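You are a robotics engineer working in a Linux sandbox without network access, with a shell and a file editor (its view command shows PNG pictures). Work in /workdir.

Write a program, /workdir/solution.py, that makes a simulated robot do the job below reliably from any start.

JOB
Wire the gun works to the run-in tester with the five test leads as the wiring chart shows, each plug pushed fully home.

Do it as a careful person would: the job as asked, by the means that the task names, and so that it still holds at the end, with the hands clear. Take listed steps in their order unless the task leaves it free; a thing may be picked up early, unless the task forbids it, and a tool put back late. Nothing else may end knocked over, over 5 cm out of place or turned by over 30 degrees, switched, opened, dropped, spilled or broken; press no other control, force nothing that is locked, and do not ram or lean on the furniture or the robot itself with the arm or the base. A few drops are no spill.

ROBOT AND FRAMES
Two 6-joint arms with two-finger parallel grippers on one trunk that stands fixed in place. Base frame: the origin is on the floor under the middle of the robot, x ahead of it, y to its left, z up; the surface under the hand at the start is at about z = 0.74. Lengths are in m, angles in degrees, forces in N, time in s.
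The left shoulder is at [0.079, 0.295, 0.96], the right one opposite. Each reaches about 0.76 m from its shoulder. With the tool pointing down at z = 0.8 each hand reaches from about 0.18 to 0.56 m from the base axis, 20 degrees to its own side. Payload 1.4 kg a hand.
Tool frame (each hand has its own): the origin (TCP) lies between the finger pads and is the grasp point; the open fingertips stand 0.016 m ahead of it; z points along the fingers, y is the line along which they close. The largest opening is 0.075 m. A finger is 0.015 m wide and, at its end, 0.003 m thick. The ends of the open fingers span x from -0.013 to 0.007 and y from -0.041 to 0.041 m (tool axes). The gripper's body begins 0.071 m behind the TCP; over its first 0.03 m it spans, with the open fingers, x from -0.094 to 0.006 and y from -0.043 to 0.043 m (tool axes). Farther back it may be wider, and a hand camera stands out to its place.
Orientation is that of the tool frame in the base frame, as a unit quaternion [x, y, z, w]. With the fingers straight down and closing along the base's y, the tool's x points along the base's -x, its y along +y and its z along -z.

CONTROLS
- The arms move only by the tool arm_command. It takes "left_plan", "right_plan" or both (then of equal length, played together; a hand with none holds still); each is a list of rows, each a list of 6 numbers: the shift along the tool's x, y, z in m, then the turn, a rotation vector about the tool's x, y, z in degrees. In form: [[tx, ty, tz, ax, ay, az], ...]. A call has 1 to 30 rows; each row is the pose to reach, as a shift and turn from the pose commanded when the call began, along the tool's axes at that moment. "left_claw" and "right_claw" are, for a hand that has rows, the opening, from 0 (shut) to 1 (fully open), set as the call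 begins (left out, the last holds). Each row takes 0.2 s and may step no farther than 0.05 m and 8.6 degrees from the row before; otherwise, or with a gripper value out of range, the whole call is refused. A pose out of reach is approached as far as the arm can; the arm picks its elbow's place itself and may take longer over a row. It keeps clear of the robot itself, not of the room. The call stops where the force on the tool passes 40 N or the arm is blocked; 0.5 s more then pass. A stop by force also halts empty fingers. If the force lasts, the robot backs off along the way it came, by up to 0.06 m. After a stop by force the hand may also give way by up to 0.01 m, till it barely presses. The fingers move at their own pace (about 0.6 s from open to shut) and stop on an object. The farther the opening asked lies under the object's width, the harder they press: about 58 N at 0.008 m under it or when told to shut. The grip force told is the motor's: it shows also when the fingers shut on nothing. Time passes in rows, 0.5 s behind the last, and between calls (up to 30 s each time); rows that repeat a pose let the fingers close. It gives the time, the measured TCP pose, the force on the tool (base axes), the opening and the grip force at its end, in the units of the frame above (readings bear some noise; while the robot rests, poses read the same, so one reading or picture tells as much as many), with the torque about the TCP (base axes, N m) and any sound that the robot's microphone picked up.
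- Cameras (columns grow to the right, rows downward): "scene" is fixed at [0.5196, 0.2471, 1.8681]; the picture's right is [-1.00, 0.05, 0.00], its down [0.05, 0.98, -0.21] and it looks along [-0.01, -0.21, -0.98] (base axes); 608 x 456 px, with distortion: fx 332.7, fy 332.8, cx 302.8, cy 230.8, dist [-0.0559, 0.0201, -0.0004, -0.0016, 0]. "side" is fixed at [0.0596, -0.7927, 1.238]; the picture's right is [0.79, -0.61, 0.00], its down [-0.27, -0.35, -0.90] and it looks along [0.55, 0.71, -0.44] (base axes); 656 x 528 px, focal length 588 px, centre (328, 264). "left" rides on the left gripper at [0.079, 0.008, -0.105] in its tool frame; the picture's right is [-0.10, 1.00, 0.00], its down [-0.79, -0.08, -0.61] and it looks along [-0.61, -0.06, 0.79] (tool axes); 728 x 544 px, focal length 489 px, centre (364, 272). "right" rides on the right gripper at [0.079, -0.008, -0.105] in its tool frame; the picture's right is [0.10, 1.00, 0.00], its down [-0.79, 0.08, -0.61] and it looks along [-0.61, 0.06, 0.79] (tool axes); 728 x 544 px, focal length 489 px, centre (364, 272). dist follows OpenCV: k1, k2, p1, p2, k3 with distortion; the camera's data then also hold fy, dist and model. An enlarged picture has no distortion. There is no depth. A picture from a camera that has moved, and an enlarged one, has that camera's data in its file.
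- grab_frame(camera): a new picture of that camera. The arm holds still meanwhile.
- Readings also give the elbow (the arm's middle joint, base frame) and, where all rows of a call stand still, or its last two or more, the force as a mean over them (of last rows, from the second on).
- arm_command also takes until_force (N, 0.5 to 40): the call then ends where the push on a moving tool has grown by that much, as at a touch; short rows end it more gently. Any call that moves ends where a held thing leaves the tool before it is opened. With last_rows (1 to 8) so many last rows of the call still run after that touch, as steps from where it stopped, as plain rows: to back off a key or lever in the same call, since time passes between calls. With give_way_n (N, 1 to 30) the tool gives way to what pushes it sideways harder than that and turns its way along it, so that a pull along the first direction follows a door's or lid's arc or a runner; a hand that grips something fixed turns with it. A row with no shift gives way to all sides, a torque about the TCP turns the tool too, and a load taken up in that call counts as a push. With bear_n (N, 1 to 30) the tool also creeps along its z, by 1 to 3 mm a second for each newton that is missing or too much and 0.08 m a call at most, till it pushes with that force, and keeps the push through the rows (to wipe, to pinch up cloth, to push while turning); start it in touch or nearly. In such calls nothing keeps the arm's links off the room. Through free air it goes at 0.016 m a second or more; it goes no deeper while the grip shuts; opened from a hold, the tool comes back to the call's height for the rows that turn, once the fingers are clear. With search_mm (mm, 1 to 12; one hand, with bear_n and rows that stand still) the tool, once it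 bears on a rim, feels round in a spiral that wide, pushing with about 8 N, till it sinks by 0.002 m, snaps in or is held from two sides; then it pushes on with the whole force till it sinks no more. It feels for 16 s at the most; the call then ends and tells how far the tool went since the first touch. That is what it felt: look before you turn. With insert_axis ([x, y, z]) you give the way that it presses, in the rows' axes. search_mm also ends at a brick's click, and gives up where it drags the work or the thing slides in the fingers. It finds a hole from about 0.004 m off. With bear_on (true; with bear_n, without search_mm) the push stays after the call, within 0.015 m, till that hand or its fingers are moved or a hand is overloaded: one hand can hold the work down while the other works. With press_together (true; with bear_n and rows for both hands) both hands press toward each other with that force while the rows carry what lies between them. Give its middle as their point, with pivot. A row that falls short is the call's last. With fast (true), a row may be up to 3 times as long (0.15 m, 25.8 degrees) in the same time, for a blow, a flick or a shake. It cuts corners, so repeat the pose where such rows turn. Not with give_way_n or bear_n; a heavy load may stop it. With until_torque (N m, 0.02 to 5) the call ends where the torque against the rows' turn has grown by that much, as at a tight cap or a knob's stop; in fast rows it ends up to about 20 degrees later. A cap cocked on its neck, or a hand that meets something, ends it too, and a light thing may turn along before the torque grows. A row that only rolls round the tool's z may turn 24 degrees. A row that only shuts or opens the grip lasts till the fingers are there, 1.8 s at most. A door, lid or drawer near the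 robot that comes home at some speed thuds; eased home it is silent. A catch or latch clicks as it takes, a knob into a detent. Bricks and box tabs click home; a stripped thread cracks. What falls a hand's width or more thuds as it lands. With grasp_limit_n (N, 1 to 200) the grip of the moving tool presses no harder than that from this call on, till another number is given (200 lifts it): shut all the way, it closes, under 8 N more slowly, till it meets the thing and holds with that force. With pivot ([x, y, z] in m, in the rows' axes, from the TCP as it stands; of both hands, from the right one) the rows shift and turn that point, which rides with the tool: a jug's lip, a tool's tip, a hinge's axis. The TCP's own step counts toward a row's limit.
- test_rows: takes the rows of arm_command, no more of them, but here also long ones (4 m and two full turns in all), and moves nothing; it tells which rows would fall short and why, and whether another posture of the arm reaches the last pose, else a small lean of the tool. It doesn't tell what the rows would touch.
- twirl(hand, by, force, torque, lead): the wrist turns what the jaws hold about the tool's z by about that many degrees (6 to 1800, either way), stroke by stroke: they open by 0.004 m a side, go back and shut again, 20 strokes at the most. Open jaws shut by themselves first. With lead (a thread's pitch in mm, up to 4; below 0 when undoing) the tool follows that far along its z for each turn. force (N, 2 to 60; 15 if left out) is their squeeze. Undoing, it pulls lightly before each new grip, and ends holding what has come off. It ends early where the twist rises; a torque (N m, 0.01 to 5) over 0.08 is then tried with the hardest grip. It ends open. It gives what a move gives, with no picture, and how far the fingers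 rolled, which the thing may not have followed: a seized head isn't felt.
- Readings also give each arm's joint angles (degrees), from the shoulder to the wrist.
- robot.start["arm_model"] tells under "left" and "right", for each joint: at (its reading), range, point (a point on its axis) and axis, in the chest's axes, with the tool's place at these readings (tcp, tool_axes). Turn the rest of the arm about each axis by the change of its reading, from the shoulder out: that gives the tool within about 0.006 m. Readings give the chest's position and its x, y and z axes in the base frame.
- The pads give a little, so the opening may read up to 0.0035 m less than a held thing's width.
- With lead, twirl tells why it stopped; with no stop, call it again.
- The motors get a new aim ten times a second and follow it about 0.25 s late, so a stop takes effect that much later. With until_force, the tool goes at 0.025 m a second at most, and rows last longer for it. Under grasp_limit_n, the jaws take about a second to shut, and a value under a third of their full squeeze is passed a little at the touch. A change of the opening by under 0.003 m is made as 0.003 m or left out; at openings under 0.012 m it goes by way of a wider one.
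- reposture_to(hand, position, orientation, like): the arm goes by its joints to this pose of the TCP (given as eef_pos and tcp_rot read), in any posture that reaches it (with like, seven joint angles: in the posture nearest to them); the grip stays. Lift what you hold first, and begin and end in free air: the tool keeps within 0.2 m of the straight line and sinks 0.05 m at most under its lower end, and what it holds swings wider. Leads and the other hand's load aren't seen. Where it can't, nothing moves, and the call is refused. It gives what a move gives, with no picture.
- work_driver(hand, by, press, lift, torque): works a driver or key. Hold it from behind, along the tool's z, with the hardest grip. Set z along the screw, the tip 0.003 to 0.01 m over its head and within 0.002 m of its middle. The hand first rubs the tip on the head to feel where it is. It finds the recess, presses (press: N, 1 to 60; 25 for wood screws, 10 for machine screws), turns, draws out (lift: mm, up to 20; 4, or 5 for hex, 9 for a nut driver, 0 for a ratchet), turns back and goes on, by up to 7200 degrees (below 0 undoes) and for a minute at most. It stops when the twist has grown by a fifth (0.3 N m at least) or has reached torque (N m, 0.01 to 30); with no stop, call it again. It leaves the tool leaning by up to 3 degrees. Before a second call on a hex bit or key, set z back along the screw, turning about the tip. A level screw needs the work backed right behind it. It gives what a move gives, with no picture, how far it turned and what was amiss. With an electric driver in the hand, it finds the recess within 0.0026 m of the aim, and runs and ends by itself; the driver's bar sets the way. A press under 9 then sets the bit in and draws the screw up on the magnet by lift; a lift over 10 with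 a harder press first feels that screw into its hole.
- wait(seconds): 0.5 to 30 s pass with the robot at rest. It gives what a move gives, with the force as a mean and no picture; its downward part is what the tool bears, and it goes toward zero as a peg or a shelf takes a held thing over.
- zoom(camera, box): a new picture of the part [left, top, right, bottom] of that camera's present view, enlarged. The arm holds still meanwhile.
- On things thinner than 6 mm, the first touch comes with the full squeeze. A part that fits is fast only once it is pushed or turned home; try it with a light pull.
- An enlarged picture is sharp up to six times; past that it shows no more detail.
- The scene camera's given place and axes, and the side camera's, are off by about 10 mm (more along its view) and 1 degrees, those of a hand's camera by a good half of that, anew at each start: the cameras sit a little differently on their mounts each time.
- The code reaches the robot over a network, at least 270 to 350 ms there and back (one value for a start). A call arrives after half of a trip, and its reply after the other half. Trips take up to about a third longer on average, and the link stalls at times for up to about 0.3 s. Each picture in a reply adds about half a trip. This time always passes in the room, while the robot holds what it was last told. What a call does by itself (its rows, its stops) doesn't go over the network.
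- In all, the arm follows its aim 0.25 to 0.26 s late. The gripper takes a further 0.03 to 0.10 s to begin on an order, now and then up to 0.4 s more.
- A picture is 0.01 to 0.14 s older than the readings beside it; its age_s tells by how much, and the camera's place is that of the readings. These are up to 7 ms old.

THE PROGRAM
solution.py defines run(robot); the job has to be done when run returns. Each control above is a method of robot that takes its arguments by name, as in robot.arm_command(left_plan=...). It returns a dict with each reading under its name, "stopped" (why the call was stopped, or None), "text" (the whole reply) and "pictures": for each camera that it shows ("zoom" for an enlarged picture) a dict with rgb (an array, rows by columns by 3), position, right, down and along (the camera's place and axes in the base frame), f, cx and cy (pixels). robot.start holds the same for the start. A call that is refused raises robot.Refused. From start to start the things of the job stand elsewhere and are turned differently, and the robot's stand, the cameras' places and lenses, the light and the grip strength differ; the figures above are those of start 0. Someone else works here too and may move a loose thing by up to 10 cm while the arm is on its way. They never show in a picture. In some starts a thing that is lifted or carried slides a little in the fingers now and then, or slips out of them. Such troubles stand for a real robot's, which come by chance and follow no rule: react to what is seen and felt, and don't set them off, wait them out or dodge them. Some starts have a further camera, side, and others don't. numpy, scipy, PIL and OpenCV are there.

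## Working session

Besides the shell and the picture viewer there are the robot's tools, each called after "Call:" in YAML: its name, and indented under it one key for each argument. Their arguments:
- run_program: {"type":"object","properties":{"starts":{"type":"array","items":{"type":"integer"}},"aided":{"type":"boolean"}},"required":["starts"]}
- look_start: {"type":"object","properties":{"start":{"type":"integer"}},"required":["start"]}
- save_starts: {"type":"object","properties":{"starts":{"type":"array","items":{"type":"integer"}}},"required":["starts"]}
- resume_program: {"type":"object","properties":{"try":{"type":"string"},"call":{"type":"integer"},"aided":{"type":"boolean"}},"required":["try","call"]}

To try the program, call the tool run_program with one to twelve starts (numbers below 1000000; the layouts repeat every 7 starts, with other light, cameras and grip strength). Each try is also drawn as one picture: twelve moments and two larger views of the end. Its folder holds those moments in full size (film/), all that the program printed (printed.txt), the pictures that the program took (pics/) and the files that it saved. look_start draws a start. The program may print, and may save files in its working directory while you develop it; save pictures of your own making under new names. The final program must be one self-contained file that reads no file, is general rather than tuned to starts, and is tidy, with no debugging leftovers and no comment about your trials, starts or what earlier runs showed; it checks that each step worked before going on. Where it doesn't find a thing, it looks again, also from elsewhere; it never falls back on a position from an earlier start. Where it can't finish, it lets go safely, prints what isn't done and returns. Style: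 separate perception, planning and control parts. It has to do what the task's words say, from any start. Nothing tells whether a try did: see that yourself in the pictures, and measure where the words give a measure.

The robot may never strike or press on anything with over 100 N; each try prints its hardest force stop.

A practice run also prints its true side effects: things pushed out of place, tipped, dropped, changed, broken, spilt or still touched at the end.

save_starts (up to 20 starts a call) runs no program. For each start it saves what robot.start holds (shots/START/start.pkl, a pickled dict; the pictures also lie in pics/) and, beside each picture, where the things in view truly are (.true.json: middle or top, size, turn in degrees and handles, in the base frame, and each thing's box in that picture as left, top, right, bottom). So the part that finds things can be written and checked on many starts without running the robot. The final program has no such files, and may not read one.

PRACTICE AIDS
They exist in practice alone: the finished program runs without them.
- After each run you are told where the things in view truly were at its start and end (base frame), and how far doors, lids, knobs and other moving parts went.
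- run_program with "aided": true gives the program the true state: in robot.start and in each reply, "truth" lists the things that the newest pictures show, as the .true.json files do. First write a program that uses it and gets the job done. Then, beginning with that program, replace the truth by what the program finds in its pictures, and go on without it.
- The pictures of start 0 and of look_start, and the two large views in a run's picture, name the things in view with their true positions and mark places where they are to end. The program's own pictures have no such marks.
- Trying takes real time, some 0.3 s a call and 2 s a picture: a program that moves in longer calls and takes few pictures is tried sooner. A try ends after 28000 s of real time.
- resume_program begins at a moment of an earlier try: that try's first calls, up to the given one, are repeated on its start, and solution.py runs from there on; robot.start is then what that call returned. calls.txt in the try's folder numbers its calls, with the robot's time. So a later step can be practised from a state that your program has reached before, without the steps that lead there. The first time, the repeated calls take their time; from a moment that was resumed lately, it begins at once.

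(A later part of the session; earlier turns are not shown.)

```bash
cd /workdir; cat src/a_geometry.py src/h_arm.py
```

```text
"""Wires the gun works to the run-in tester with the five test leads."""

from contextlib import contextmanager, suppress
from functools import cached_property
from itertools import chain, product, takewhile

import cv2
import numpy as np
from scipy import ndimage
from scipy.optimize import least_squares, linear_sum_assignment
from scipy.spatial.transform import Rotation

# =============================================================================
# Geometry
# =============================================================================

X, Y, Z = np.eye(3)
TOOL_DOWN = np.diag([-1.0, 1.0, -1.0])


def pose(position=(0, 0, 0), rotation=np.eye(3)):
    result = np.eye(4)
    result[:3, :3] = rotation
    result[:3, 3] = position
    return result


def inverse(frame):
    return pose(-frame[:3, :3].T @ frame[:3, 3], frame[:3, :3].T)


def apply(frame, points):
    return np.asarray(points, float) @ frame[:3, :3].T + frame[:3, 3]


def shifted(frame, offset):
    """The frame moved by an offset given in base axes."""
    return pose(frame[:3, 3] + offset, frame[:3, :3])


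def turn(vector):
    return cv2.Rodrigues(np.asarray(vector, float))[0]


def turn_vector(rotation):
    return Rotation.from_matrix(rotation).as_rotvec()


def small_pose(values):
    """A pose from a shift and a rotation vector."""
    return pose(values[:3], turn(values[3:6]))


def pose_error(frame, reference):
    """Shift and rotation vector, in base axes, from the reference to the frame."""
    return np.r_[frame[:3, 3] - reference[:3, 3],
                 turn_vector(frame[:3, :3] @ reference[:3, :3].T)]


def yawed(degrees):
    return turn(np.radians(degrees) * Z)


def rolled(frame, degrees):
    """The frame turned about its own x axis."""
    return frame @ pose(rotation=turn(np.radians(degrees) * X))


def yaw_of(direction):
    return np.degrees(np.arctan2(direction[1], direction[0]))


def level(frame):
    """The frame with only its turn about the vertical left."""
    return pose(frame[:3, 3], yawed(yaw_of(frame[:, 0])))


def wrap(degrees):
    return (degrees + 180.0) % 360.0 - 180.0


def unit(vector):
    return vector / np.linalg.norm(vector, axis=-1, keepdims=True)


def box_corners(low, high):
    """A box's corners, indexed by their side along x, y and z."""
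    return np.stack(np.meshgrid(*zip(low, high), indexing="ij"), -1)


def lattice(corners, counts):
    """Points spread evenly through the solid that eight corners span."""
    shares = [np.linspace([1.0, 0.0], [0.0, 1.0], count) for count in counts]
    return np.einsum("ai,bj,ck,ijkx->abcx", *shares, corners).reshape(-1, 3)


def box_distance(points, frame, low, high):
    """How far points lie outside a box; negative inside it."""
    local = apply(inverse(frame), points)
    beyond = np.maximum(np.subtract(low, local), local - high)
    return np.linalg.norm(np.maximum(beyond, 0), axis=-1) + np.minimum(beyond.max(-1), 0)


def tool_rotation(heading, tilt=0.0, lean=0.0):
    """The camera faces the heading, the fingers tilt toward it and lean about it."""
    return Rotation.from_euler("ZXY", [heading, lean, -tilt], degrees=True).as_matrix() @ TOOL_DOWN


def tool_angles(rotation):
    heading, lean, pitch = Rotation.from_matrix(rotation @ TOOL_DOWN).as_euler("ZXY", degrees=True)
    return np.array([heading, -pitch, lean])


def line(start, end, speed):
    """Poses for rows along a straight line that eases in and out."""
    angles = tool_angles(start[:3, :3])
    swing = tool_angles(end[:3, :3]) - angles
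    shift = end[:3, 3] - start[:3, 3]
    rows = max(np.linalg.norm(shift) / (0.2 * speed), np.abs(swing).sum() / 8.0)
    pace = np.ones(int(np.ceil(rows)) + 1)
    pace[[0, -1]] = 0.5
    return [pose(start[:3, 3] + share * shift, tool_rotation(*(angles + share * swing)))
            for share in np.cumsum(pace) / pace.sum()]


# A finger's sections: z, front x and thickness.
FINGER_SECTIONS = ((0.015, -0.007, 0.003), (-0.009, -0.030, 0.008), (-0.031, -0.050, 0.016),
                   (-0.041, -0.062, 0.021), (-0.055, -0.094, 0.027), (-0.08, -0.094, 0.033))
HAND_BOXES = (((-0.094, -0.047, -0.101), (0.012, 0.047, -0.062)),           # body, wrist, camera
              ((-0.075, -0.035, -0.180), (0.012, 0.035, -0.101)),
              ((0.010, -0.026, -0.130), (0.100, 0.026, -0.095)))


def gripper_parts(gap):
    """The hand's convex parts as points in the tool's frame, its camera last."""
    parts = []
    for side in (-1, 1):
        for sections in zip(FINGER_SECTIONS, FINGER_SECTIONS[1:]):
            corners = [[[(x, side * (gap / 2 + y), z) for y in (0, thickness)] for x in (front, 0.006)]
                       for z, front, thickness in sections]
            parts.append(lattice(np.array(corners), (4, 6, 2)))
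    return parts + [lattice(box_corners(*box), (6, 6, 4)) for box in HAND_BOXES]


class Kinematics:
    """One arm's joints, from the robot's own arm model."""

    def __init__(self, model, chest):
        self.used = [i for i, axis in enumerate(model["axis"]) if np.linalg.norm(axis) > 0.5]
        self.home = np.array(model["at"])[self.used]
        self.limits = np.array(model["range"])[self.used]
        self.axes = unit(np.array(model["axis"])[self.used]) @ chest[:3, :3].T
        self.points = apply(chest, np.array(model["point"])[self.used])
        tool_axes = Rotation.from_matrix(np.array(model["tool_axes"]).T).as_matrix()
        self.tool = chest @ pose(model["tcp"], tool_axes)

    def chain(self, joints):
        """The tool's pose with every joint's axis and a point on it."""
        frame, axes, points = np.eye(4), [], []
        for axis, point, angle in zip(self.axes, self.points, np.radians(joints - self.home)):
            axes.append(frame[:3, :3] @ axis)
            points.append(apply(frame, point))
            rotation = turn(axis * angle)
            frame = frame @ pose(point - rotation @ point, rotation)
        return frame @ self.tool, np.array(axes), np.array(points)

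    def jacobian(self, joints, point=(0, 0, 0)):
        """Shift and turn, per radian of each joint, of a point given in the tool's frame."""
        tool, axes, points = self.chain(joints)
        return np.c_[np.cross(axes, apply(tool, point) - points), axes].T

    def bearing(self, points):
        """The direction, in degrees, in which points lie from the shoulder."""
        return yaw_of((np.asarray(points)[..., :2] - self.points[0, :2]).T)

    def solve(self, target, seed=None):
        """Joint angles for a pose, whatever their limits, or None out of reach."""
        joints = np.array([self.bearing(target[:3, 3]), 30, 90, 50, 90, 0] if seed is None else seed)
        weights = np.array([1, 1, 1, 0.2, 0.2, 0.2])
        for _ in range(30):
            tool, axes, points = self.chain(joints)
            error = pose_error(target, tool) * weights
            if np.linalg.norm(error) < 1e-4:
                joints[5] = wrap(joints[5])
                return joints
            jacobian = np.c_[np.cross(axes, tool[:3, 3] - points), axes].T * weights[:, None]
            change = np.linalg.solve(jacobian.T @ jacobian + 1e-5 * np.eye(6), jacobian.T @ error)
            joints = joints + np.degrees(change * min(1.0, 0.5 / np.abs(change).max()))
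            joints[2] = max(joints[2], 20.0)
        return None

    def room(self, joints):
        """Degrees left to the nearest joint limit or to a stretched elbow."""
        if joints is None:
            return -90.0
        to_limits = np.minimum(joints - self.limits[:, 0], self.limits[:, 1] - joints)
        return min(to_limits.min(), joints[2] - 35.0)

    def reaches(self, target, margin=4.0):
        return self.room(self.solve(target)) > margin

    def follows(self, frames, joints, least_room):
        """Whether the arm can go through these poses, starting from these joint angles."""
        for frame in frames:
            joints = self.solve(frame, joints)
            if self.room(joints) < least_room:
                return False
        return True

    def sweep(self, start, end):
        """Poses for rows that turn all joints evenly from one set of angles to another."""
        count = int(np.abs(end - start).sum() / 7.0) + 2
        return [self.chain(start + (end - start) * share)[0] for share in np.arange(1, count + 1) / count]


# =============================================================================
# Control: one arm
# =============================================================================

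TRAVEL_HEIGHT = 0.86
HELD_BACK = 0.018           # a hand this far from its command has met something
TWIST = 8.0


class Setback(Exception):
    """A step that went wrong; a new look and a new plan may mend it."""


class Arm:
    """One arm: its readings, corrected by its model, and straight moves to true poses."""

    def __init__(self, robot, hand):
        start = robot.start
        chest = pose(start["chest position"],
                     Rotation.from_matrix(np.array(start["chest axes"]).T).as_matrix())
        self.robot, self.hand = robot, hand
        self.side = 1 if hand == "left" else -1
        self.kinematics = Kinematics(start["arm_model"][hand], chest)
        self.joints, self.swing = self.kinematics.home, 0.0
        self.note(start)
        self.commanded = self.read
        camera = reported_camera(start["pictures"][hand])
        self.model = HandModel(self.kinematics, inverse(self.read) @ camera)
        self.frame = start["pictures"][hand]
        self.balance = np.ones(3)
        self.sounds = ""

    def note(self, reply):
        def reading(name):
            return np.array(reply[f"{self.hand}_{name}"], float)

        joints = reading("joint angles")[self.kinematics.used]
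        self.swing = float(np.clip(self.swing + (joints[0] - self.joints[0]) / 0.25, -1, 1))
        self.joints = joints
        self.read = pose(reading("eef_pos"), Rotation.from_quat(reading("tcp_rot")).as_matrix())
        self.gap = float(reading("finger_gap"))
        self.force = reading("wrist_force")

    @property
    def pose(self):
        """Where the tool truly is."""
        return self.model.correction(self.joints, self.swing) @ self.read

    @property
    def lag(self):
        return np.linalg.norm(self.commanded[:3, 3] - self.read[:3, 3])

    def play(self, commands, opening=None, **options):
        """Commands these poses one after another; False where the robot stopped on the way."""
        if opening is not None:
            options[f"{self.hand}_claw"] = float(np.clip(opening / FULL_OPENING, 0, 1))
        while commands:
            steps = [inverse(self.commanded) @ command for command in commands[:30]]
            rows = [[*step[:3, 3], *np.degrees(turn_vector(step[:3, :3]))] for step in steps]
            rows = np.array(list(takewhile(lambda row: np.linalg.norm(row[3:]) < 160, rows))).tolist()
            reply = self.robot.arm_command(**{f"{self.hand}_plan": rows}, **options)
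            self.note(reply)
            self.sounds += "".join(line for line in reply["text"].splitlines() if line.startswith("heard"))
            self.commanded, commands = commands[len(rows) - 1], commands[len(rows):]
            fell_short = "out of reach" in reply["text"] and self.lag > 0.007
            failed = reply["stopped"] or fell_short and (commands or self.lag > HELD_BACK)
            if failed or fell_short:
                self.commanded = self.read
            if failed:
                return False
        return True

    def path(self, targets, speed):
        """Commands that go through true poses, straight if the joints allow; None out of reach."""
        kinematics, commands = self.kinematics, [self.commanded]
        joints = kinematics.solve(self.commanded, self.joints)
        joints = self.joints if joints is None else joints
        least_room = min(0.0, kinematics.room(joints) - 3.0)
        for target in targets:
            end = kinematics.solve(target)
            if end is not None:
                target = inverse(self.model.correction(end)) @ target
                end = kinematics.solve(target, end)
            if kinematics.room(end) < least_room:
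                return None
            leg = line(commands[-1], target, speed)
            if not kinematics.follows(leg, joints, least_room):
                leg = kinematics.sweep(joints, end)
                if min(frame[2, 3] for frame in leg) < min(commands[-1][2, 3], target[2, 3]) - 0.012:
                    return None
            commands, joints = commands + leg, end
        return commands[1:] + commands[-1:]

    def move(self, *targets, speed=0.22, opening=None, **options):
        commands = self.path(targets, speed)
        if commands is None:
            raise Setback(f"the {self.hand} hand cannot reach its goal")
        if not self.play(commands, opening, **options):
            raise Setback(f"the {self.hand} hand was stopped on its way")
        self.give_way()

    def give_way(self):
        """Takes the strain off a hand that is held back; tells whether it was."""
        if self.lag < HELD_BACK:
            return False
        self.play(line(self.commanded, self.read, 0.15) + [self.read])
        if self.lag > HELD_BACK / 2:
            self.commanded = self.read
        return True

    def raised(self, frame, height=TRAVEL_HEIGHT):
        """The pose over a frame at a height, tilted if that is what it takes to get there."""
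        over = shifted(frame, max(height - frame[2, 3], 0.0) * Z)
        options = [pose(over[:3, 3], tool_rotation(*(tool_angles(over[:3, :3]) + tilt * Y)))
                   for tilt in (0, -10, 10, -20, 20)]
        return next((option for option in options if self.kinematics.reaches(option, 2.0)), over)

    def travel(self, target, opening=None):
        """Goes up, over and down to a pose, by way of an easy posture if need be."""
        start = [self.raised(self.pose)] if self.pose[2, 3] < TRAVEL_HEIGHT - 0.005 else []
        end = [self.raised(target), target] if target[2, 3] < TRAVEL_HEIGHT - 0.005 else [target]
        middle = ((start or [self.pose])[0][:3, 3] + end[0][:3, 3]) / 2
        easy = pose(middle, tool_rotation(self.kinematics.bearing(middle)))
        self.move(*(start + end if self.path(start + end, 0.22) else start + [easy] + end), opening=opening)

    def steer(self, target, share=1.0):
        """Turns the joints by just what lies between the tool and a true pose nearby."""
        tool = self.kinematics.chain(self.joints)[0]
        joints = self.kinematics.solve(tool @ inverse(self.pose) @ target, self.joints)
        if joints is None or not self.shift_aim([share * (joints - self.joints)], 3.0) or self.give_way():
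            raise Setback(f"the {self.hand} hand is held back")

    def press(self, point, axis, force, advance=0.0):
        """Pushes a point of the tool along an axis, twisting to and fro against binding, and eases off.

        The joints are springs, so each is aimed ahead by just what the force will bend it.
        """
        jacobian = self.kinematics.jacobian(self.joints, point)
        bend = np.degrees(jacobian[:3].T @ axis * force / JOINT_STIFFNESS)
        twist = np.linalg.solve(jacobian, np.r_[0, 0, 0, TWIST * axis])
        ahead = np.degrees(np.linalg.solve(jacobian, np.r_[advance * axis, 0, 0, 0]))
        self.shift_aim([ahead + bend + way * twist for way in (1, -1, 1, -1)] + [ahead], 6.0)

    def shift_aim(self, steps, pace):
        """Aims the joints at each of these steps from their present aim, at a pace in degrees a row."""
        def tool(joints):
            return self.kinematics.chain(joints)[0]

        aim = self.kinematics.solve(tool(self.joints) @ inverse(self.read) @ self.commanded, self.joints)
        if aim is None:
            raise Setback(f"the {self.hand} arm is at the end of its reach")
        base, commands = self.commanded @ inverse(tool(aim)), []
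        lowest, highest = (self.kinematics.limits + [2.0, -2.0]).T
        aims = [aim] + [np.clip(aim + step, np.minimum(lowest, aim), np.maximum(highest, aim)) for step in steps]
        for start, end in zip(aims, aims[1:]):
            change = pose_error(tool(end), tool(start))
            rows = max(int(max(np.degrees(np.linalg.norm(change[3:])), 200 * np.linalg.norm(change[:3])) / pace) + 1, 2)
            commands += [base @ tool(joints) for joints in np.linspace(start, end, rows + 1)[1:]]
        return self.play(commands + commands[-1:])

    def settle(self, target, tolerance=0.001, rounds=3):
        """Works off what friction and sag leave between the tool and a target."""
        for number in range(rounds):
            if np.linalg.norm(target[:3, 3] - self.pose[:3, 3]) < tolerance:
                break
            self.steer(target, 0.8 if number else 1.0)

    def set_fingers(self, opening):
        return self.play([self.commanded] * 2, opening)

    def withdraw(self):
        """Lets go of whatever is held and rises clear of the bench."""
        self.set_fingers(max(self.gap, GRASP_OPENING))
        self.move(self.raised(self.pose))

    def shoot(self, point=None, width=180):
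        """A picture, or an enlarged one of so many pixels round a point."""
        if point is None:
            return Shot(self, self.robot.grab_frame(camera=self.hand)["pictures"][self.hand])
        whole = np.array(self.frame["rgb"].shape[1::-1])
        size = whole * width / whole[0]
        middle = View(self.frame, self.pose @ self.model.mount, 1.0).project(point)
        corner = np.clip(middle - size / 2, 0, whole - size)
        reply = self.robot.zoom(camera=self.hand, box=[int(edge) for edge in (*corner, *(corner + size))])
        return Shot(self, reply["pictures"]["zoom"])

    def view(self, shot):
        return View(shot.picture, self.model.camera(shot), self.balance)

    def look(self, point=None, width=180):
        """A view in which the hand itself is hidden."""
        view = self.view(self.shoot(point, width))
        for part in gripper_parts(self.gap)[:-1]:
            view.hide(part, self.pose)
        view.hidden = cv2.dilate(view.hidden, np.ones((3, 3)), iterations=round(view.focal / 400))
        return view

    def viewpoint(self, point, rotation, distance, row=140.0):
        """The tool pose that has a point at this distance and row, midway across the picture."""
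        sight = self.model.mount[:3, :3] @ unit(np.array([0.0, row - self.frame["cy"], self.frame["f"]]))
        return pose(point - rotation @ (self.model.mount[:3, 3] + distance * sight), rotation)
```

```bash
cd /workdir; cat src/j_skills.py src/k_job.py
```

```text
# =============================================================================
# Control: handling a plug
# =============================================================================

FLAT_GAPS = (0.0105, 0.0145)        # the fingers' opening on a plug's sides
EDGE_GAPS = (0.0105, 0.0190)        # and on one that lies rolled onto an edge
FIRST_PUSH = 8.0
PUSHES = (15.0, 18.0, 21.0, HARDEST_PUSH)
SNAG_FORCE = 14.0
PIN_TIP = pose(PIN_LENGTH * X)
AIM_OFFSETS = ((0, 0), (0, 0), (0, 0.0015), (0.0015, 0), (-0.0015, 0), (0, -0.0015))


def note(*words):
    pass


def sight_plug(arm, bench, colour, plug):
    """The lying plug's pose from a new look, which shows whether it is still there."""
    middle = apply(plug, PLUG_MIDDLE)
    places = bench.places(PLUG_RADIUS)
    row, column = np.rint((middle[:2] - PLACES[0, 0]) / CELL).astype(int)
    nearby = places[max(row - 35, 0):row + 36, max(column - 35, 0):column + 36]
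    for _, seen in distinct_plugs(find_plugs(bench.screen(arm.look()), colour, nearby), 0.5):
        if np.linalg.norm(apply(seen, PLUG_MIDDLE) - middle) < 0.025:
            return seen
    raise Setback(f"the {colour} plug is no longer where it was")


def zoom_on_plug(arm, colour, guesses, doubt):
    """A plug's pose, close to one of the guesses, from an enlarged picture."""
    camera = View(arm.frame, arm.pose @ arm.model.mount, 1.0)
    extent = np.ptp(camera.project(PLUG_BODY, guesses[0]), axis=0).max()
    view = arm.look(apply(guesses[0], PLUG_MIDDLE), max(1.35 * extent + 70, 170))
    seen, agreeing = max((fit_plug([view], colour, guess, doubt) for guess in guesses), key=lambda fit: fit[1])
    note("zoom", round(agreeing, 2), pose_error(inverse(guesses[0]) @ seen, np.eye(4)))
    if agreeing < 0.22:
        raise Setback(f"the {colour} plug cannot be made out")
    return seen


def locate_socket(arm, bench, colour, kind):
    """A socket's pose as the hand's camera sees it now; None where its panel cannot be made out."""
    known, view, fits = bench.panels[kind], arm.look(), []
    for y, z in product((0.0, -0.004, 0.004), repeat=2):
        fits.append(fit_panel(view, kind, known @ pose([0, y, z]), 0.004, 0.02))
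        if fits[-1][1] > 110:
            break
    panel, agreeing = max(fits, key=lambda fit: fit[1])
    note("panel", agreeing, pose_error(panel, known))
    return panel @ inverse(known) @ bench.socket(colour, kind) if agreeing > 45 else None


def measure_gap(arm, bench, colour, kind):
    """How far a plug stands out from its socket; None where the camera sees no plug there."""
    socket = locate_socket(arm, bench, colour, kind)
    if socket is None:
        socket = bench.socket(colour, kind)
    return plug_gap(arm.look(apply(socket, PLUG_MIDDLE), 200), colour, socket)


class Handling:
    """One hand's work on one plug.

    While the plug is held, `hold` is its pose in the tool's frame, leaving out its `roll` about the pin.
    """

    def __init__(self, arm, bench, colour):
        self.arm, self.bench, self.colour = arm, bench, colour
        self.hold = self.origin = None
        self.roll, self.carried = 0.0, False

    @property
    def plug(self):
        return self.arm.pose @ self.hold

    def tool(self, plug):
        """The tool's pose that has the held plug at this pose."""
        return plug @ inverse(self.hold)

    def holds_plug(self):
        least, most = EDGE_GAPS if abs(self.roll) > 15 else FLAT_GAPS
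        return least < self.arm.gap < most

    def check_hold(self):
        if not self.holds_plug():
            raise Setback(f"the {self.colour} plug is not properly between the fingers")

    def take(self, plug, grip):
        """Comes down on a lying plug, looking again on the way, and shuts the fingers on it."""
        arm = self.arm
        arm.travel(shifted(level(plug) @ grip.tool, HOVER * Z), opening=0.05)
        plug = sight_plug(arm, self.bench, self.colour, plug)
        if not can_take(self.bench, arm, plug, grip, 0.002):
            raise Setback(f"the {self.colour} plug has moved out of reach")
        arm.move(shifted(level(plug) @ grip.tool, 0.025 * Z), opening=GRASP_OPENING)
        plug = zoom_on_plug(arm, self.colour, [rolled(plug, roll) for roll in (0, 22, -22, 45)],
                            (0.004, 0.004, 0.002, 0.15, 0.03, 0.05))
        arm.steer(shifted(level(plug) @ grip.tool, 0.007 * Z))
        arm.settle(level(plug) @ grip.tool, 0.0022)
        if grip is PLUGGING_GRIP:
            plug = zoom_on_plug(arm, self.colour, [plug], (0.002, 0.002, 0.001, 0.1, 0.02, 0.03))
            arm.settle(level(plug) @ grip.tool, 0.0028)
        self.origin = level(plug)
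        self.grasp(plug, grip)

    def pinch(self, stretch, grip):
        """Comes down on a stretch of the lead and shuts the fingers on it, their tips on the bench."""
        arm = self.arm
        arm.travel(shifted(stretch @ grip.tool, HOVER * Z), opening=0.05)
        self.bench.forget()
        self.bench.absorb(arm.look())
        points = PLACES[self.bench.lead(self.colour)]
        seen = lead_stretch(points, apply(stretch, PLUG_MIDDLE)[:2], self.bench.height) if len(points) else None
        if seen is None:
            raise Setback(f"the {self.colour} lead is no longer where it was")
        stretch = shifted(stretch, apply(seen, PLUG_MIDDLE) - apply(stretch, PLUG_MIDDLE))
        arm.move(shifted(stretch @ grip.tool, 0.02 * Z), opening=0.022)
        arm.steer(shifted(stretch @ grip.tool, 0.005 * Z))
        arm.steer(shifted(stretch @ grip.tool, -0.003 * Z))
        arm.set_fingers(0.0)
        self.hold, self.origin = inverse(grip.tool), stretch

    def grasp(self, plug, grip):
        """Shuts the fingers, which centre the plug and, unless they meet its edges, square it."""
        self.arm.set_fingers(0.0)
        off = pose_error(inverse(self.arm.pose @ inverse(grip.tool)) @ plug, np.eye(4))
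        note("grasp", off)
        self.hold = inverse(grip.tool) @ small_pose(off * [1, 0, 1, 0, 1, 0])
        self.roll = np.degrees(off[3])
        self.check_hold()

    def drag(self, poses):
        """Lifts the plug a little and draws it through these poses, unless its lead gets caught."""
        self.arm.move(shifted(self.arm.pose, DRAG_RISE * Z), *map(self.tool, poses), speed=0.2, until_force=SNAG_FORCE)

    def put_down(self):
        """Lays the plug on the bench below and leaves it there."""
        lying = level(self.plug)
        lying[2, 3] = self.origin[2, 3] + 0.001
        self.arm.move(self.tool(shifted(lying, 0.015 * Z)))
        self.arm.steer(self.tool(lying))
        self.arm.settle(self.tool(lying), 0.003, 1)
        self.let_go(HOVER * Z)
        return lying

    def let_go(self, way):
        self.hold = None
        self.arm.set_fingers(GRASP_OPENING)
        self.arm.move(shifted(self.arm.pose, way))

    def plug_in(self, kind):
        """Carries the plug round to its socket, guides the pin in and pushes it home."""
        arm = self.arm
        home, _ = plugging_pose(arm, self.bench.socket(self.colour, kind))
        self.measure_hold()
        self.carried = True
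        arm.travel(self.tool(shifted(home @ pose(-0.06 * X), 0.012 * Z)))
        self.check_hold()
        arm.move(self.tool(shifted(home @ pose(-0.036 * X), 0.006 * Z)))
        home = self.measure_home(kind, home)
        for offset in AIM_OFFSETS:
            self.approach(home, 0.015)
            self.check_hold()
            home = self.measure_home(kind, home)
            self.measure_hold()
            if self.enter(kind, shifted(home, [0, *offset])):
                self.bench.seated.add((self.colour, kind))
                return self.press_home(home)
        raise Setback(f"the {self.colour} plug would not go into the {kind}")

    def measure_hold(self):
        """Looks how the plug sits in the fingers."""
        rolls, roll_doubt = ((0.0,), 0.01) if self.arm.gap < FLAT_GAPS[1] else ((self.roll, 25, 45, -25), 0.1)
        seen = zoom_on_plug(self.arm, self.colour, [rolled(self.plug, roll) for roll in rolls],
                            (0.001, 0.0005, 0.001, roll_doubt, 0.02, 0.01))
        self.roll = np.degrees(pose_error(inverse(self.plug) @ seen, np.eye(4))[3])
        self.hold = inverse(self.arm.pose) @ rolled(seen, -self.roll)

    def measure_home(self, kind, home):
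        """The plug's place in its socket, corrected by what the hand's camera sees now."""
        socket = locate_socket(self.arm, self.bench, self.colour, kind)
        return home if socket is None else pose(socket[:3, 3], home[:3, :3])

    def tip_error(self, home):
        """Where the pin's tip is from the socket's mouth, and how it is turned."""
        return pose_error(self.plug @ PIN_TIP, home)

    def approach(self, home, distance):
        """Steps to this distance from the socket; gives how far aside the tip then is.

        The tip keeps to the camera's line of sight, along which a wrong distance does no harm.
        """
        axis, sight = home[:3, 0], home[:3, 3] - (self.arm.pose @ self.arm.model.mount)[:3, 3]
        sight /= sight @ axis
        self.arm.steer(self.tool(shifted(home, -distance * (sight if distance > 0 else axis)) @ inverse(PIN_TIP)))
        error = self.tip_error(home)[:3]
        note("tip", self.tip_error(home))
        return np.linalg.norm(error - (error @ axis) * sight)

    def enter(self, kind, home):
        """Puts the pin into its socket and tries it with a light push; True where it went in.

        The joints stick in very short steps, so a poor approach is begun again, not corrected.
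        """
        arm, axis = self.arm, home[:3, 0]
        for runs_left in (3, 2, 1, 0):
            self.approach(home, 0.009)
            if self.approach(home, 0.003) < 0.0013 or not runs_left:
                break
            self.approach(home, 0.022)
            self.approach(home, 0.015)
        self.approach(home, -0.003)
        arm.sounds = ""
        self.press(home, FIRST_PUSH, 0.008)
        if "snap" in arm.sounds:
            return True
        self.check_hold()
        self.measure_hold()
        error = self.tip_error(self.measure_home(kind, home))
        note("entered", error)
        if error[:3] @ axis > 0.003:
            return True
        arm.move(shifted(arm.pose, -0.022 * axis))
        return False

    def press(self, home, force, advance=0.0):
        self.arm.press(apply(self.hold, PIN_LENGTH / 2 * X), home[:3, 0], force, advance)
        note("pressed", force, self.arm.sounds, self.tip_error(home))

    def press_home(self, home):
        """Pushes harder and harder until the plug snaps in, and lets go; tells whether it snapped."""
        self.origin = None
        for force in PUSHES:
            if "snap" not in self.arm.sounds:
                self.press(home, force, 0.003 * (force == PUSHES[0]))
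        self.let_go(0.05 * Z - 0.025 * home[:3, 0])
        return "snap" in self.arm.sounds

    def take_in_socket(self, kind, gap):
        """Takes hold of a plug that sits in its socket with this gap; gives its pose when home."""
        arm = self.arm
        home, _ = plugging_pose(arm, self.bench.socket(self.colour, kind))
        arm.travel(shifted(home @ pose(-(gap + 0.02) * X) @ PLUGGING_GRIP.tool, 0.035 * Z), opening=GRASP_OPENING)
        home = self.measure_home(kind, home)
        plug = home @ pose(-gap * X)
        arm.steer(shifted(plug @ PLUGGING_GRIP.tool, 0.012 * Z - 0.008 * X))
        arm.settle(plug @ PLUGGING_GRIP.tool, 0.002)
        self.grasp(rolled(plug, 45), PLUGGING_GRIP)
        arm.sounds = ""
        return home

    def unplug(self, kind, place):
        """Pulls a plug out of its socket and lays it down at a place."""
        home = self.take_in_socket(kind, 0.0)
        for force in PUSHES:
            self.press(home, -force, -0.006)
            if self.tip_error(home)[:3] @ home[:3, 0] < 0.004:
                break
        else:
            raise Setback(f"the {self.colour} plug would not come out of the {kind}")
        self.bench.seated.discard((self.colour, kind))
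        self.origin, self.carried = place, True
        self.give_up()

    def give_up(self):
        """Lays down a plug that is still held, a carried one where it was taken from."""
        arm = self.arm
        held = self.hold is not None and self.origin is not None
        if held and self.carried and arm.gap > FLAT_GAPS[0]:
            arm.move(self.tool(self.plug @ pose(-0.03 * X)))
            arm.travel(self.tool(shifted(self.origin, DRAG_RISE * Z)))
            self.put_down()
        elif held and not self.carried and self.plug[2, 3] > self.origin[2, 3] + 0.008:
            self.put_down()
        else:
            self.let_go(0.04 * Z - (0.02 * X if self.carried or self.origin is None else 0.0))


# =============================================================================
# Control: the job
# =============================================================================

MOST_STEPS = 9              # for one plug at a go
MOST_FREEINGS = 3
MOST_ROUNDS = 6
HOME_GAP = 0.001
SOCKET_VIEWS = ((0, 15), (25, 25), (-25, 25))       # heading from the arm's bearing, tilt


class Job:
    def __init__(self, arms, bench):
        self.arms, self.bench = arms, bench
        self.active = None
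        self.tried = []
        self.goes = dict.fromkeys(bench.wiring, 0)

    def use(self, arm):
        """Parks the other arm, so that this one has the bench to itself."""
        if self.active not in (None, arm):
            park(self.active)
        self.active = arm
        return arm

    def look_round(self, poses=SCAN_POSES):
        """Scans, one by one, the halves of the bench that have not been seen since something moved."""
        for arm in sorted(self.arms.values(), key=lambda arm: arm is not self.active):
            if (arm.hand, poses) not in self.bench.scanned:
                scan(self.use(arm), self.bench, poses)
                yield

    def glance(self, plug):
        """Looks at a plug that the active hand has just laid down."""
        arm, middle = self.active, apply(plug, PLUG_MIDDLE)
        bearing = arm.kinematics.bearing(middle)
        for heading, distance in product((np.clip(bearing, -30, 30), bearing), (0.28, 0.24)):
            target = arm.viewpoint(middle, tool_rotation(heading, 0), distance, 170)
            if arm.kinematics.reaches(target):
                arm.travel(target, opening=FULL_OPENING)
                self.bench.absorb(arm.look())
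                return

    @contextmanager
    def handling(self, arm, colour):
        """A piece of work on a lead, which leaves things tidy where it goes wrong."""
        handling = Handling(self.use(arm), self.bench, colour)
        try:
            yield handling
        except Setback as setback:
            print(f"Trying again, as {setback}.")
            self.bench.forget()
            handling.give_up()

    def is_new(self, step, place, most=2):
        """Whether this kind of step is still worth a try at this place."""
        return sum(kind == step and np.linalg.norm(place[:2, 3] - at[:2, 3]) < 0.014 for kind, at in self.tried) < most

    def plug_in(self, colour, arm, plug, kind):
        self.tried.append(("plug in", plug))
        with self.handling(arm, colour) as handling:
            handling.take(plug, PLUGGING_GRIP)
            self.bench.forget()
            gap = measure_gap(arm, self.bench, colour, kind) if handling.plug_in(kind) else None
            if gap is None or gap > HOME_GAP:
                self.make_sure(colour, kind)

    def drag(self, colour, arm, plug, grip, poses):
        self.tried.append(("drag", plug))
        with self.handling(arm, colour) as handling:
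            handling.take(plug, grip)
            self.bench.forget()
            handling.drag(poses)
            handling.check_hold()
            self.glance(handling.put_down())

    def pull(self, colour, arm, stretch, grip, poses):
        self.tried.append(("pull", stretch))
        with self.handling(arm, colour) as handling:
            handling.pinch(stretch, grip)
            self.bench.forget()
            handling.drag(poses)
            handling.put_down()

    def inspect(self, colour, kind):
        """How far a plug stands out from its socket; None where no view shows it there."""
        arm = self.use(next(arm for hand, arm in self.arms.items() if OWN_PANEL[hand] == kind))
        middle = apply(self.bench.socket(colour, kind), PLUG_MIDDLE)
        for heading, tilt in SOCKET_VIEWS:
            rotation = tool_rotation(np.clip(arm.kinematics.bearing(middle), -30, 30) + heading, tilt)
            target = arm.viewpoint(middle, rotation, 0.22, 150)
            if arm.kinematics.reaches(target):
                arm.travel(target, opening=FULL_OPENING)
                gap = measure_gap(arm, self.bench, colour, kind)
                if gap is not None:
                    return gap
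        return None

    def make_sure(self, colour, kind):
        """Looks whether a plug is fully home, and pushes it again if it stands out."""
        for pushes_left in (2, 1, 0):
            gap = self.inspect(colour, kind)
            if gap is None:
                self.bench.seated.discard((colour, kind))
                self.bench.forget()
                return False
            if gap < HOME_GAP or not pushes_left:
                return gap < HOME_GAP
            with self.handling(able_arms(self.arms.values(), self.bench.socket(colour, kind))[0], colour) as handling:
                handling.press_home(handling.take_in_socket(kind, gap))

    def advance(self, colour, kind):
        """Takes the next step toward a socket, looking round as far as it takes to find one."""
        bench, arms = self.bench, list(self.arms.values())
        socket = bench.socket(colour, kind)
        takers = able_arms(arms, socket)
        for _ in chain([None], self.look_round(), self.look_round(SEARCH_POSES)):
            plugs = [plug for _, plug in bench.loose_plugs(colour)]
            if plan := plan_plugging(bench, colour, [plug for plug in plugs if self.is_new("plug in", plug)], takers):
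                return self.plug_in(colour, *plan, kind)
            draggable = [plug for plug in plugs if self.is_new("drag", plug) and bench.scanned]
            if plan := plan_drag(bench, colour, draggable, arms, takers, socket[:3, 3]):
                return self.drag(colour, *plan)
            if plugs and len(bench.scanned) > 1:
                break
        if not self.pull_on(colour, [*plugs, None]):
            raise Unfinished(f"no plug of the {colour} lead can be taken")

    def pull_on(self, colour, plugs):
        """Draws the first of these plugs that allows it into the open by its lead; tells whether one did."""
        for plug in plugs:
            stretches = [place for place in self.bench.free_stretches(colour, plug) if self.is_new("pull", place[0], 1)]
            if plan := plan_pull(self.bench, colour, plug, stretches, self.arms.values()):
                self.pull(colour, *plan)
                return True
        return False

    def disentangle(self, colour):
        """Frees a loose lead that lies over a fixture or has a plug that cannot be taken."""
        bench, arms = self.bench, list(self.arms.values())
        for _ in range(MOST_FREEINGS):
            list(self.look_round())
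            plugs = [plug for _, plug in bench.loose_plugs(colour)]
            stuck = stuck_plugs(bench, colour, plugs, arms)
            draped = any(bench.runs_onto_fixture(colour, plug) for plug in plugs)
            if len(plugs) == 2 and not stuck and not draped:
                return
            if draped or not self.pull_on(colour, stuck):
                free = [plug for plug in plugs if not any(plug is other for other in stuck)]
                plan = plan_drawing_out(bench, colour, free, arms)
                if plan is None:
                    return
                self.drag(colour, *plan)

    def unplug(self, colour):
        """Takes out the one seated plug of a lead whose other end could not be brought in."""
        kind = next(kind for kind in self.bench.panels if (colour, kind) in self.bench.seated)
        list(self.look_round())
        if plan := plan_unplugging(self.bench, colour, self.bench.socket(colour, kind), self.arms.values()):
            with self.handling(plan[0], colour) as handling:
                self.bench.forget()
                handling.unplug(kind, plan[1])

    def connect(self, colour):
        """Plugs in both ends of a lead."""
        self.goes[colour] += 1
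        if self.goes[colour] % 3 == 0 and self.bench.anchors(colour):
            self.unplug(colour)
        if not self.bench.anchors(colour):
            self.disentangle(colour)
        while self.bench.open_ends(colour):
            kind = first_end(self.bench, colour)
            for _ in range(MOST_STEPS):
                self.advance(colour, kind)
                if (colour, kind) in self.bench.seated:
                    break
            else:
                raise Unfinished(f"the {colour} lead would not go into the {kind}")

    def connect_all(self):
        """Gives each lead with an open end one go."""
        bench = self.bench
        waiting = [colour for colour in bench.wiring if bench.open_ends(colour)]
        while waiting:
            begun = [colour for colour in waiting if bench.anchors(colour)]
            if not begun:
                list(self.look_round())
            colour = choose_lead(bench, begun or waiting)
            waiting.remove(colour)
            try:
                self.connect(colour)
            except Unfinished as reason:
                print(f"Left for later, as {reason}.")

    def wire(self):
        """Works and checks in rounds; gives the (colour, panel) of the plugs that are not home."""
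        bench = self.bench
        undone = ends = [(colour, kind) for kind in bench.panels for colour in
                         sorted(bench.wiring, key=lambda colour: bench.wiring[colour][kind])]
        for _ in range(MOST_ROUNDS):
            self.tried.clear()
            try:
                self.connect_all()
                undone = [end for end in ends if not (end in bench.seated and self.make_sure(*end))]
            except Setback as setback:
                print(f"Beginning anew, as {setback}.")
                bench.forget()
                self.active.withdraw()
            if not undone:
                break
        return undone


def run(robot):
    arms = {hand: Arm(robot, hand) for hand in HANDS}
    try:
        panels, labels = survey(arms)
        job = Job(arms, Bench(panels, read_chart(arms, panels, labels)))
        for colour, kind in job.wire():
            print(f"Not done: the {colour} lead is not plugged fully home in the {kind}.")
    except (Setback, Unfinished, robot.Refused) as reason:
        print(f"Not done: the wiring was broken off, as {reason}.")
    for arm in arms.values():
        with suppress(Setback, robot.Refused):
            arm.withdraw()
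            park(arm)
```

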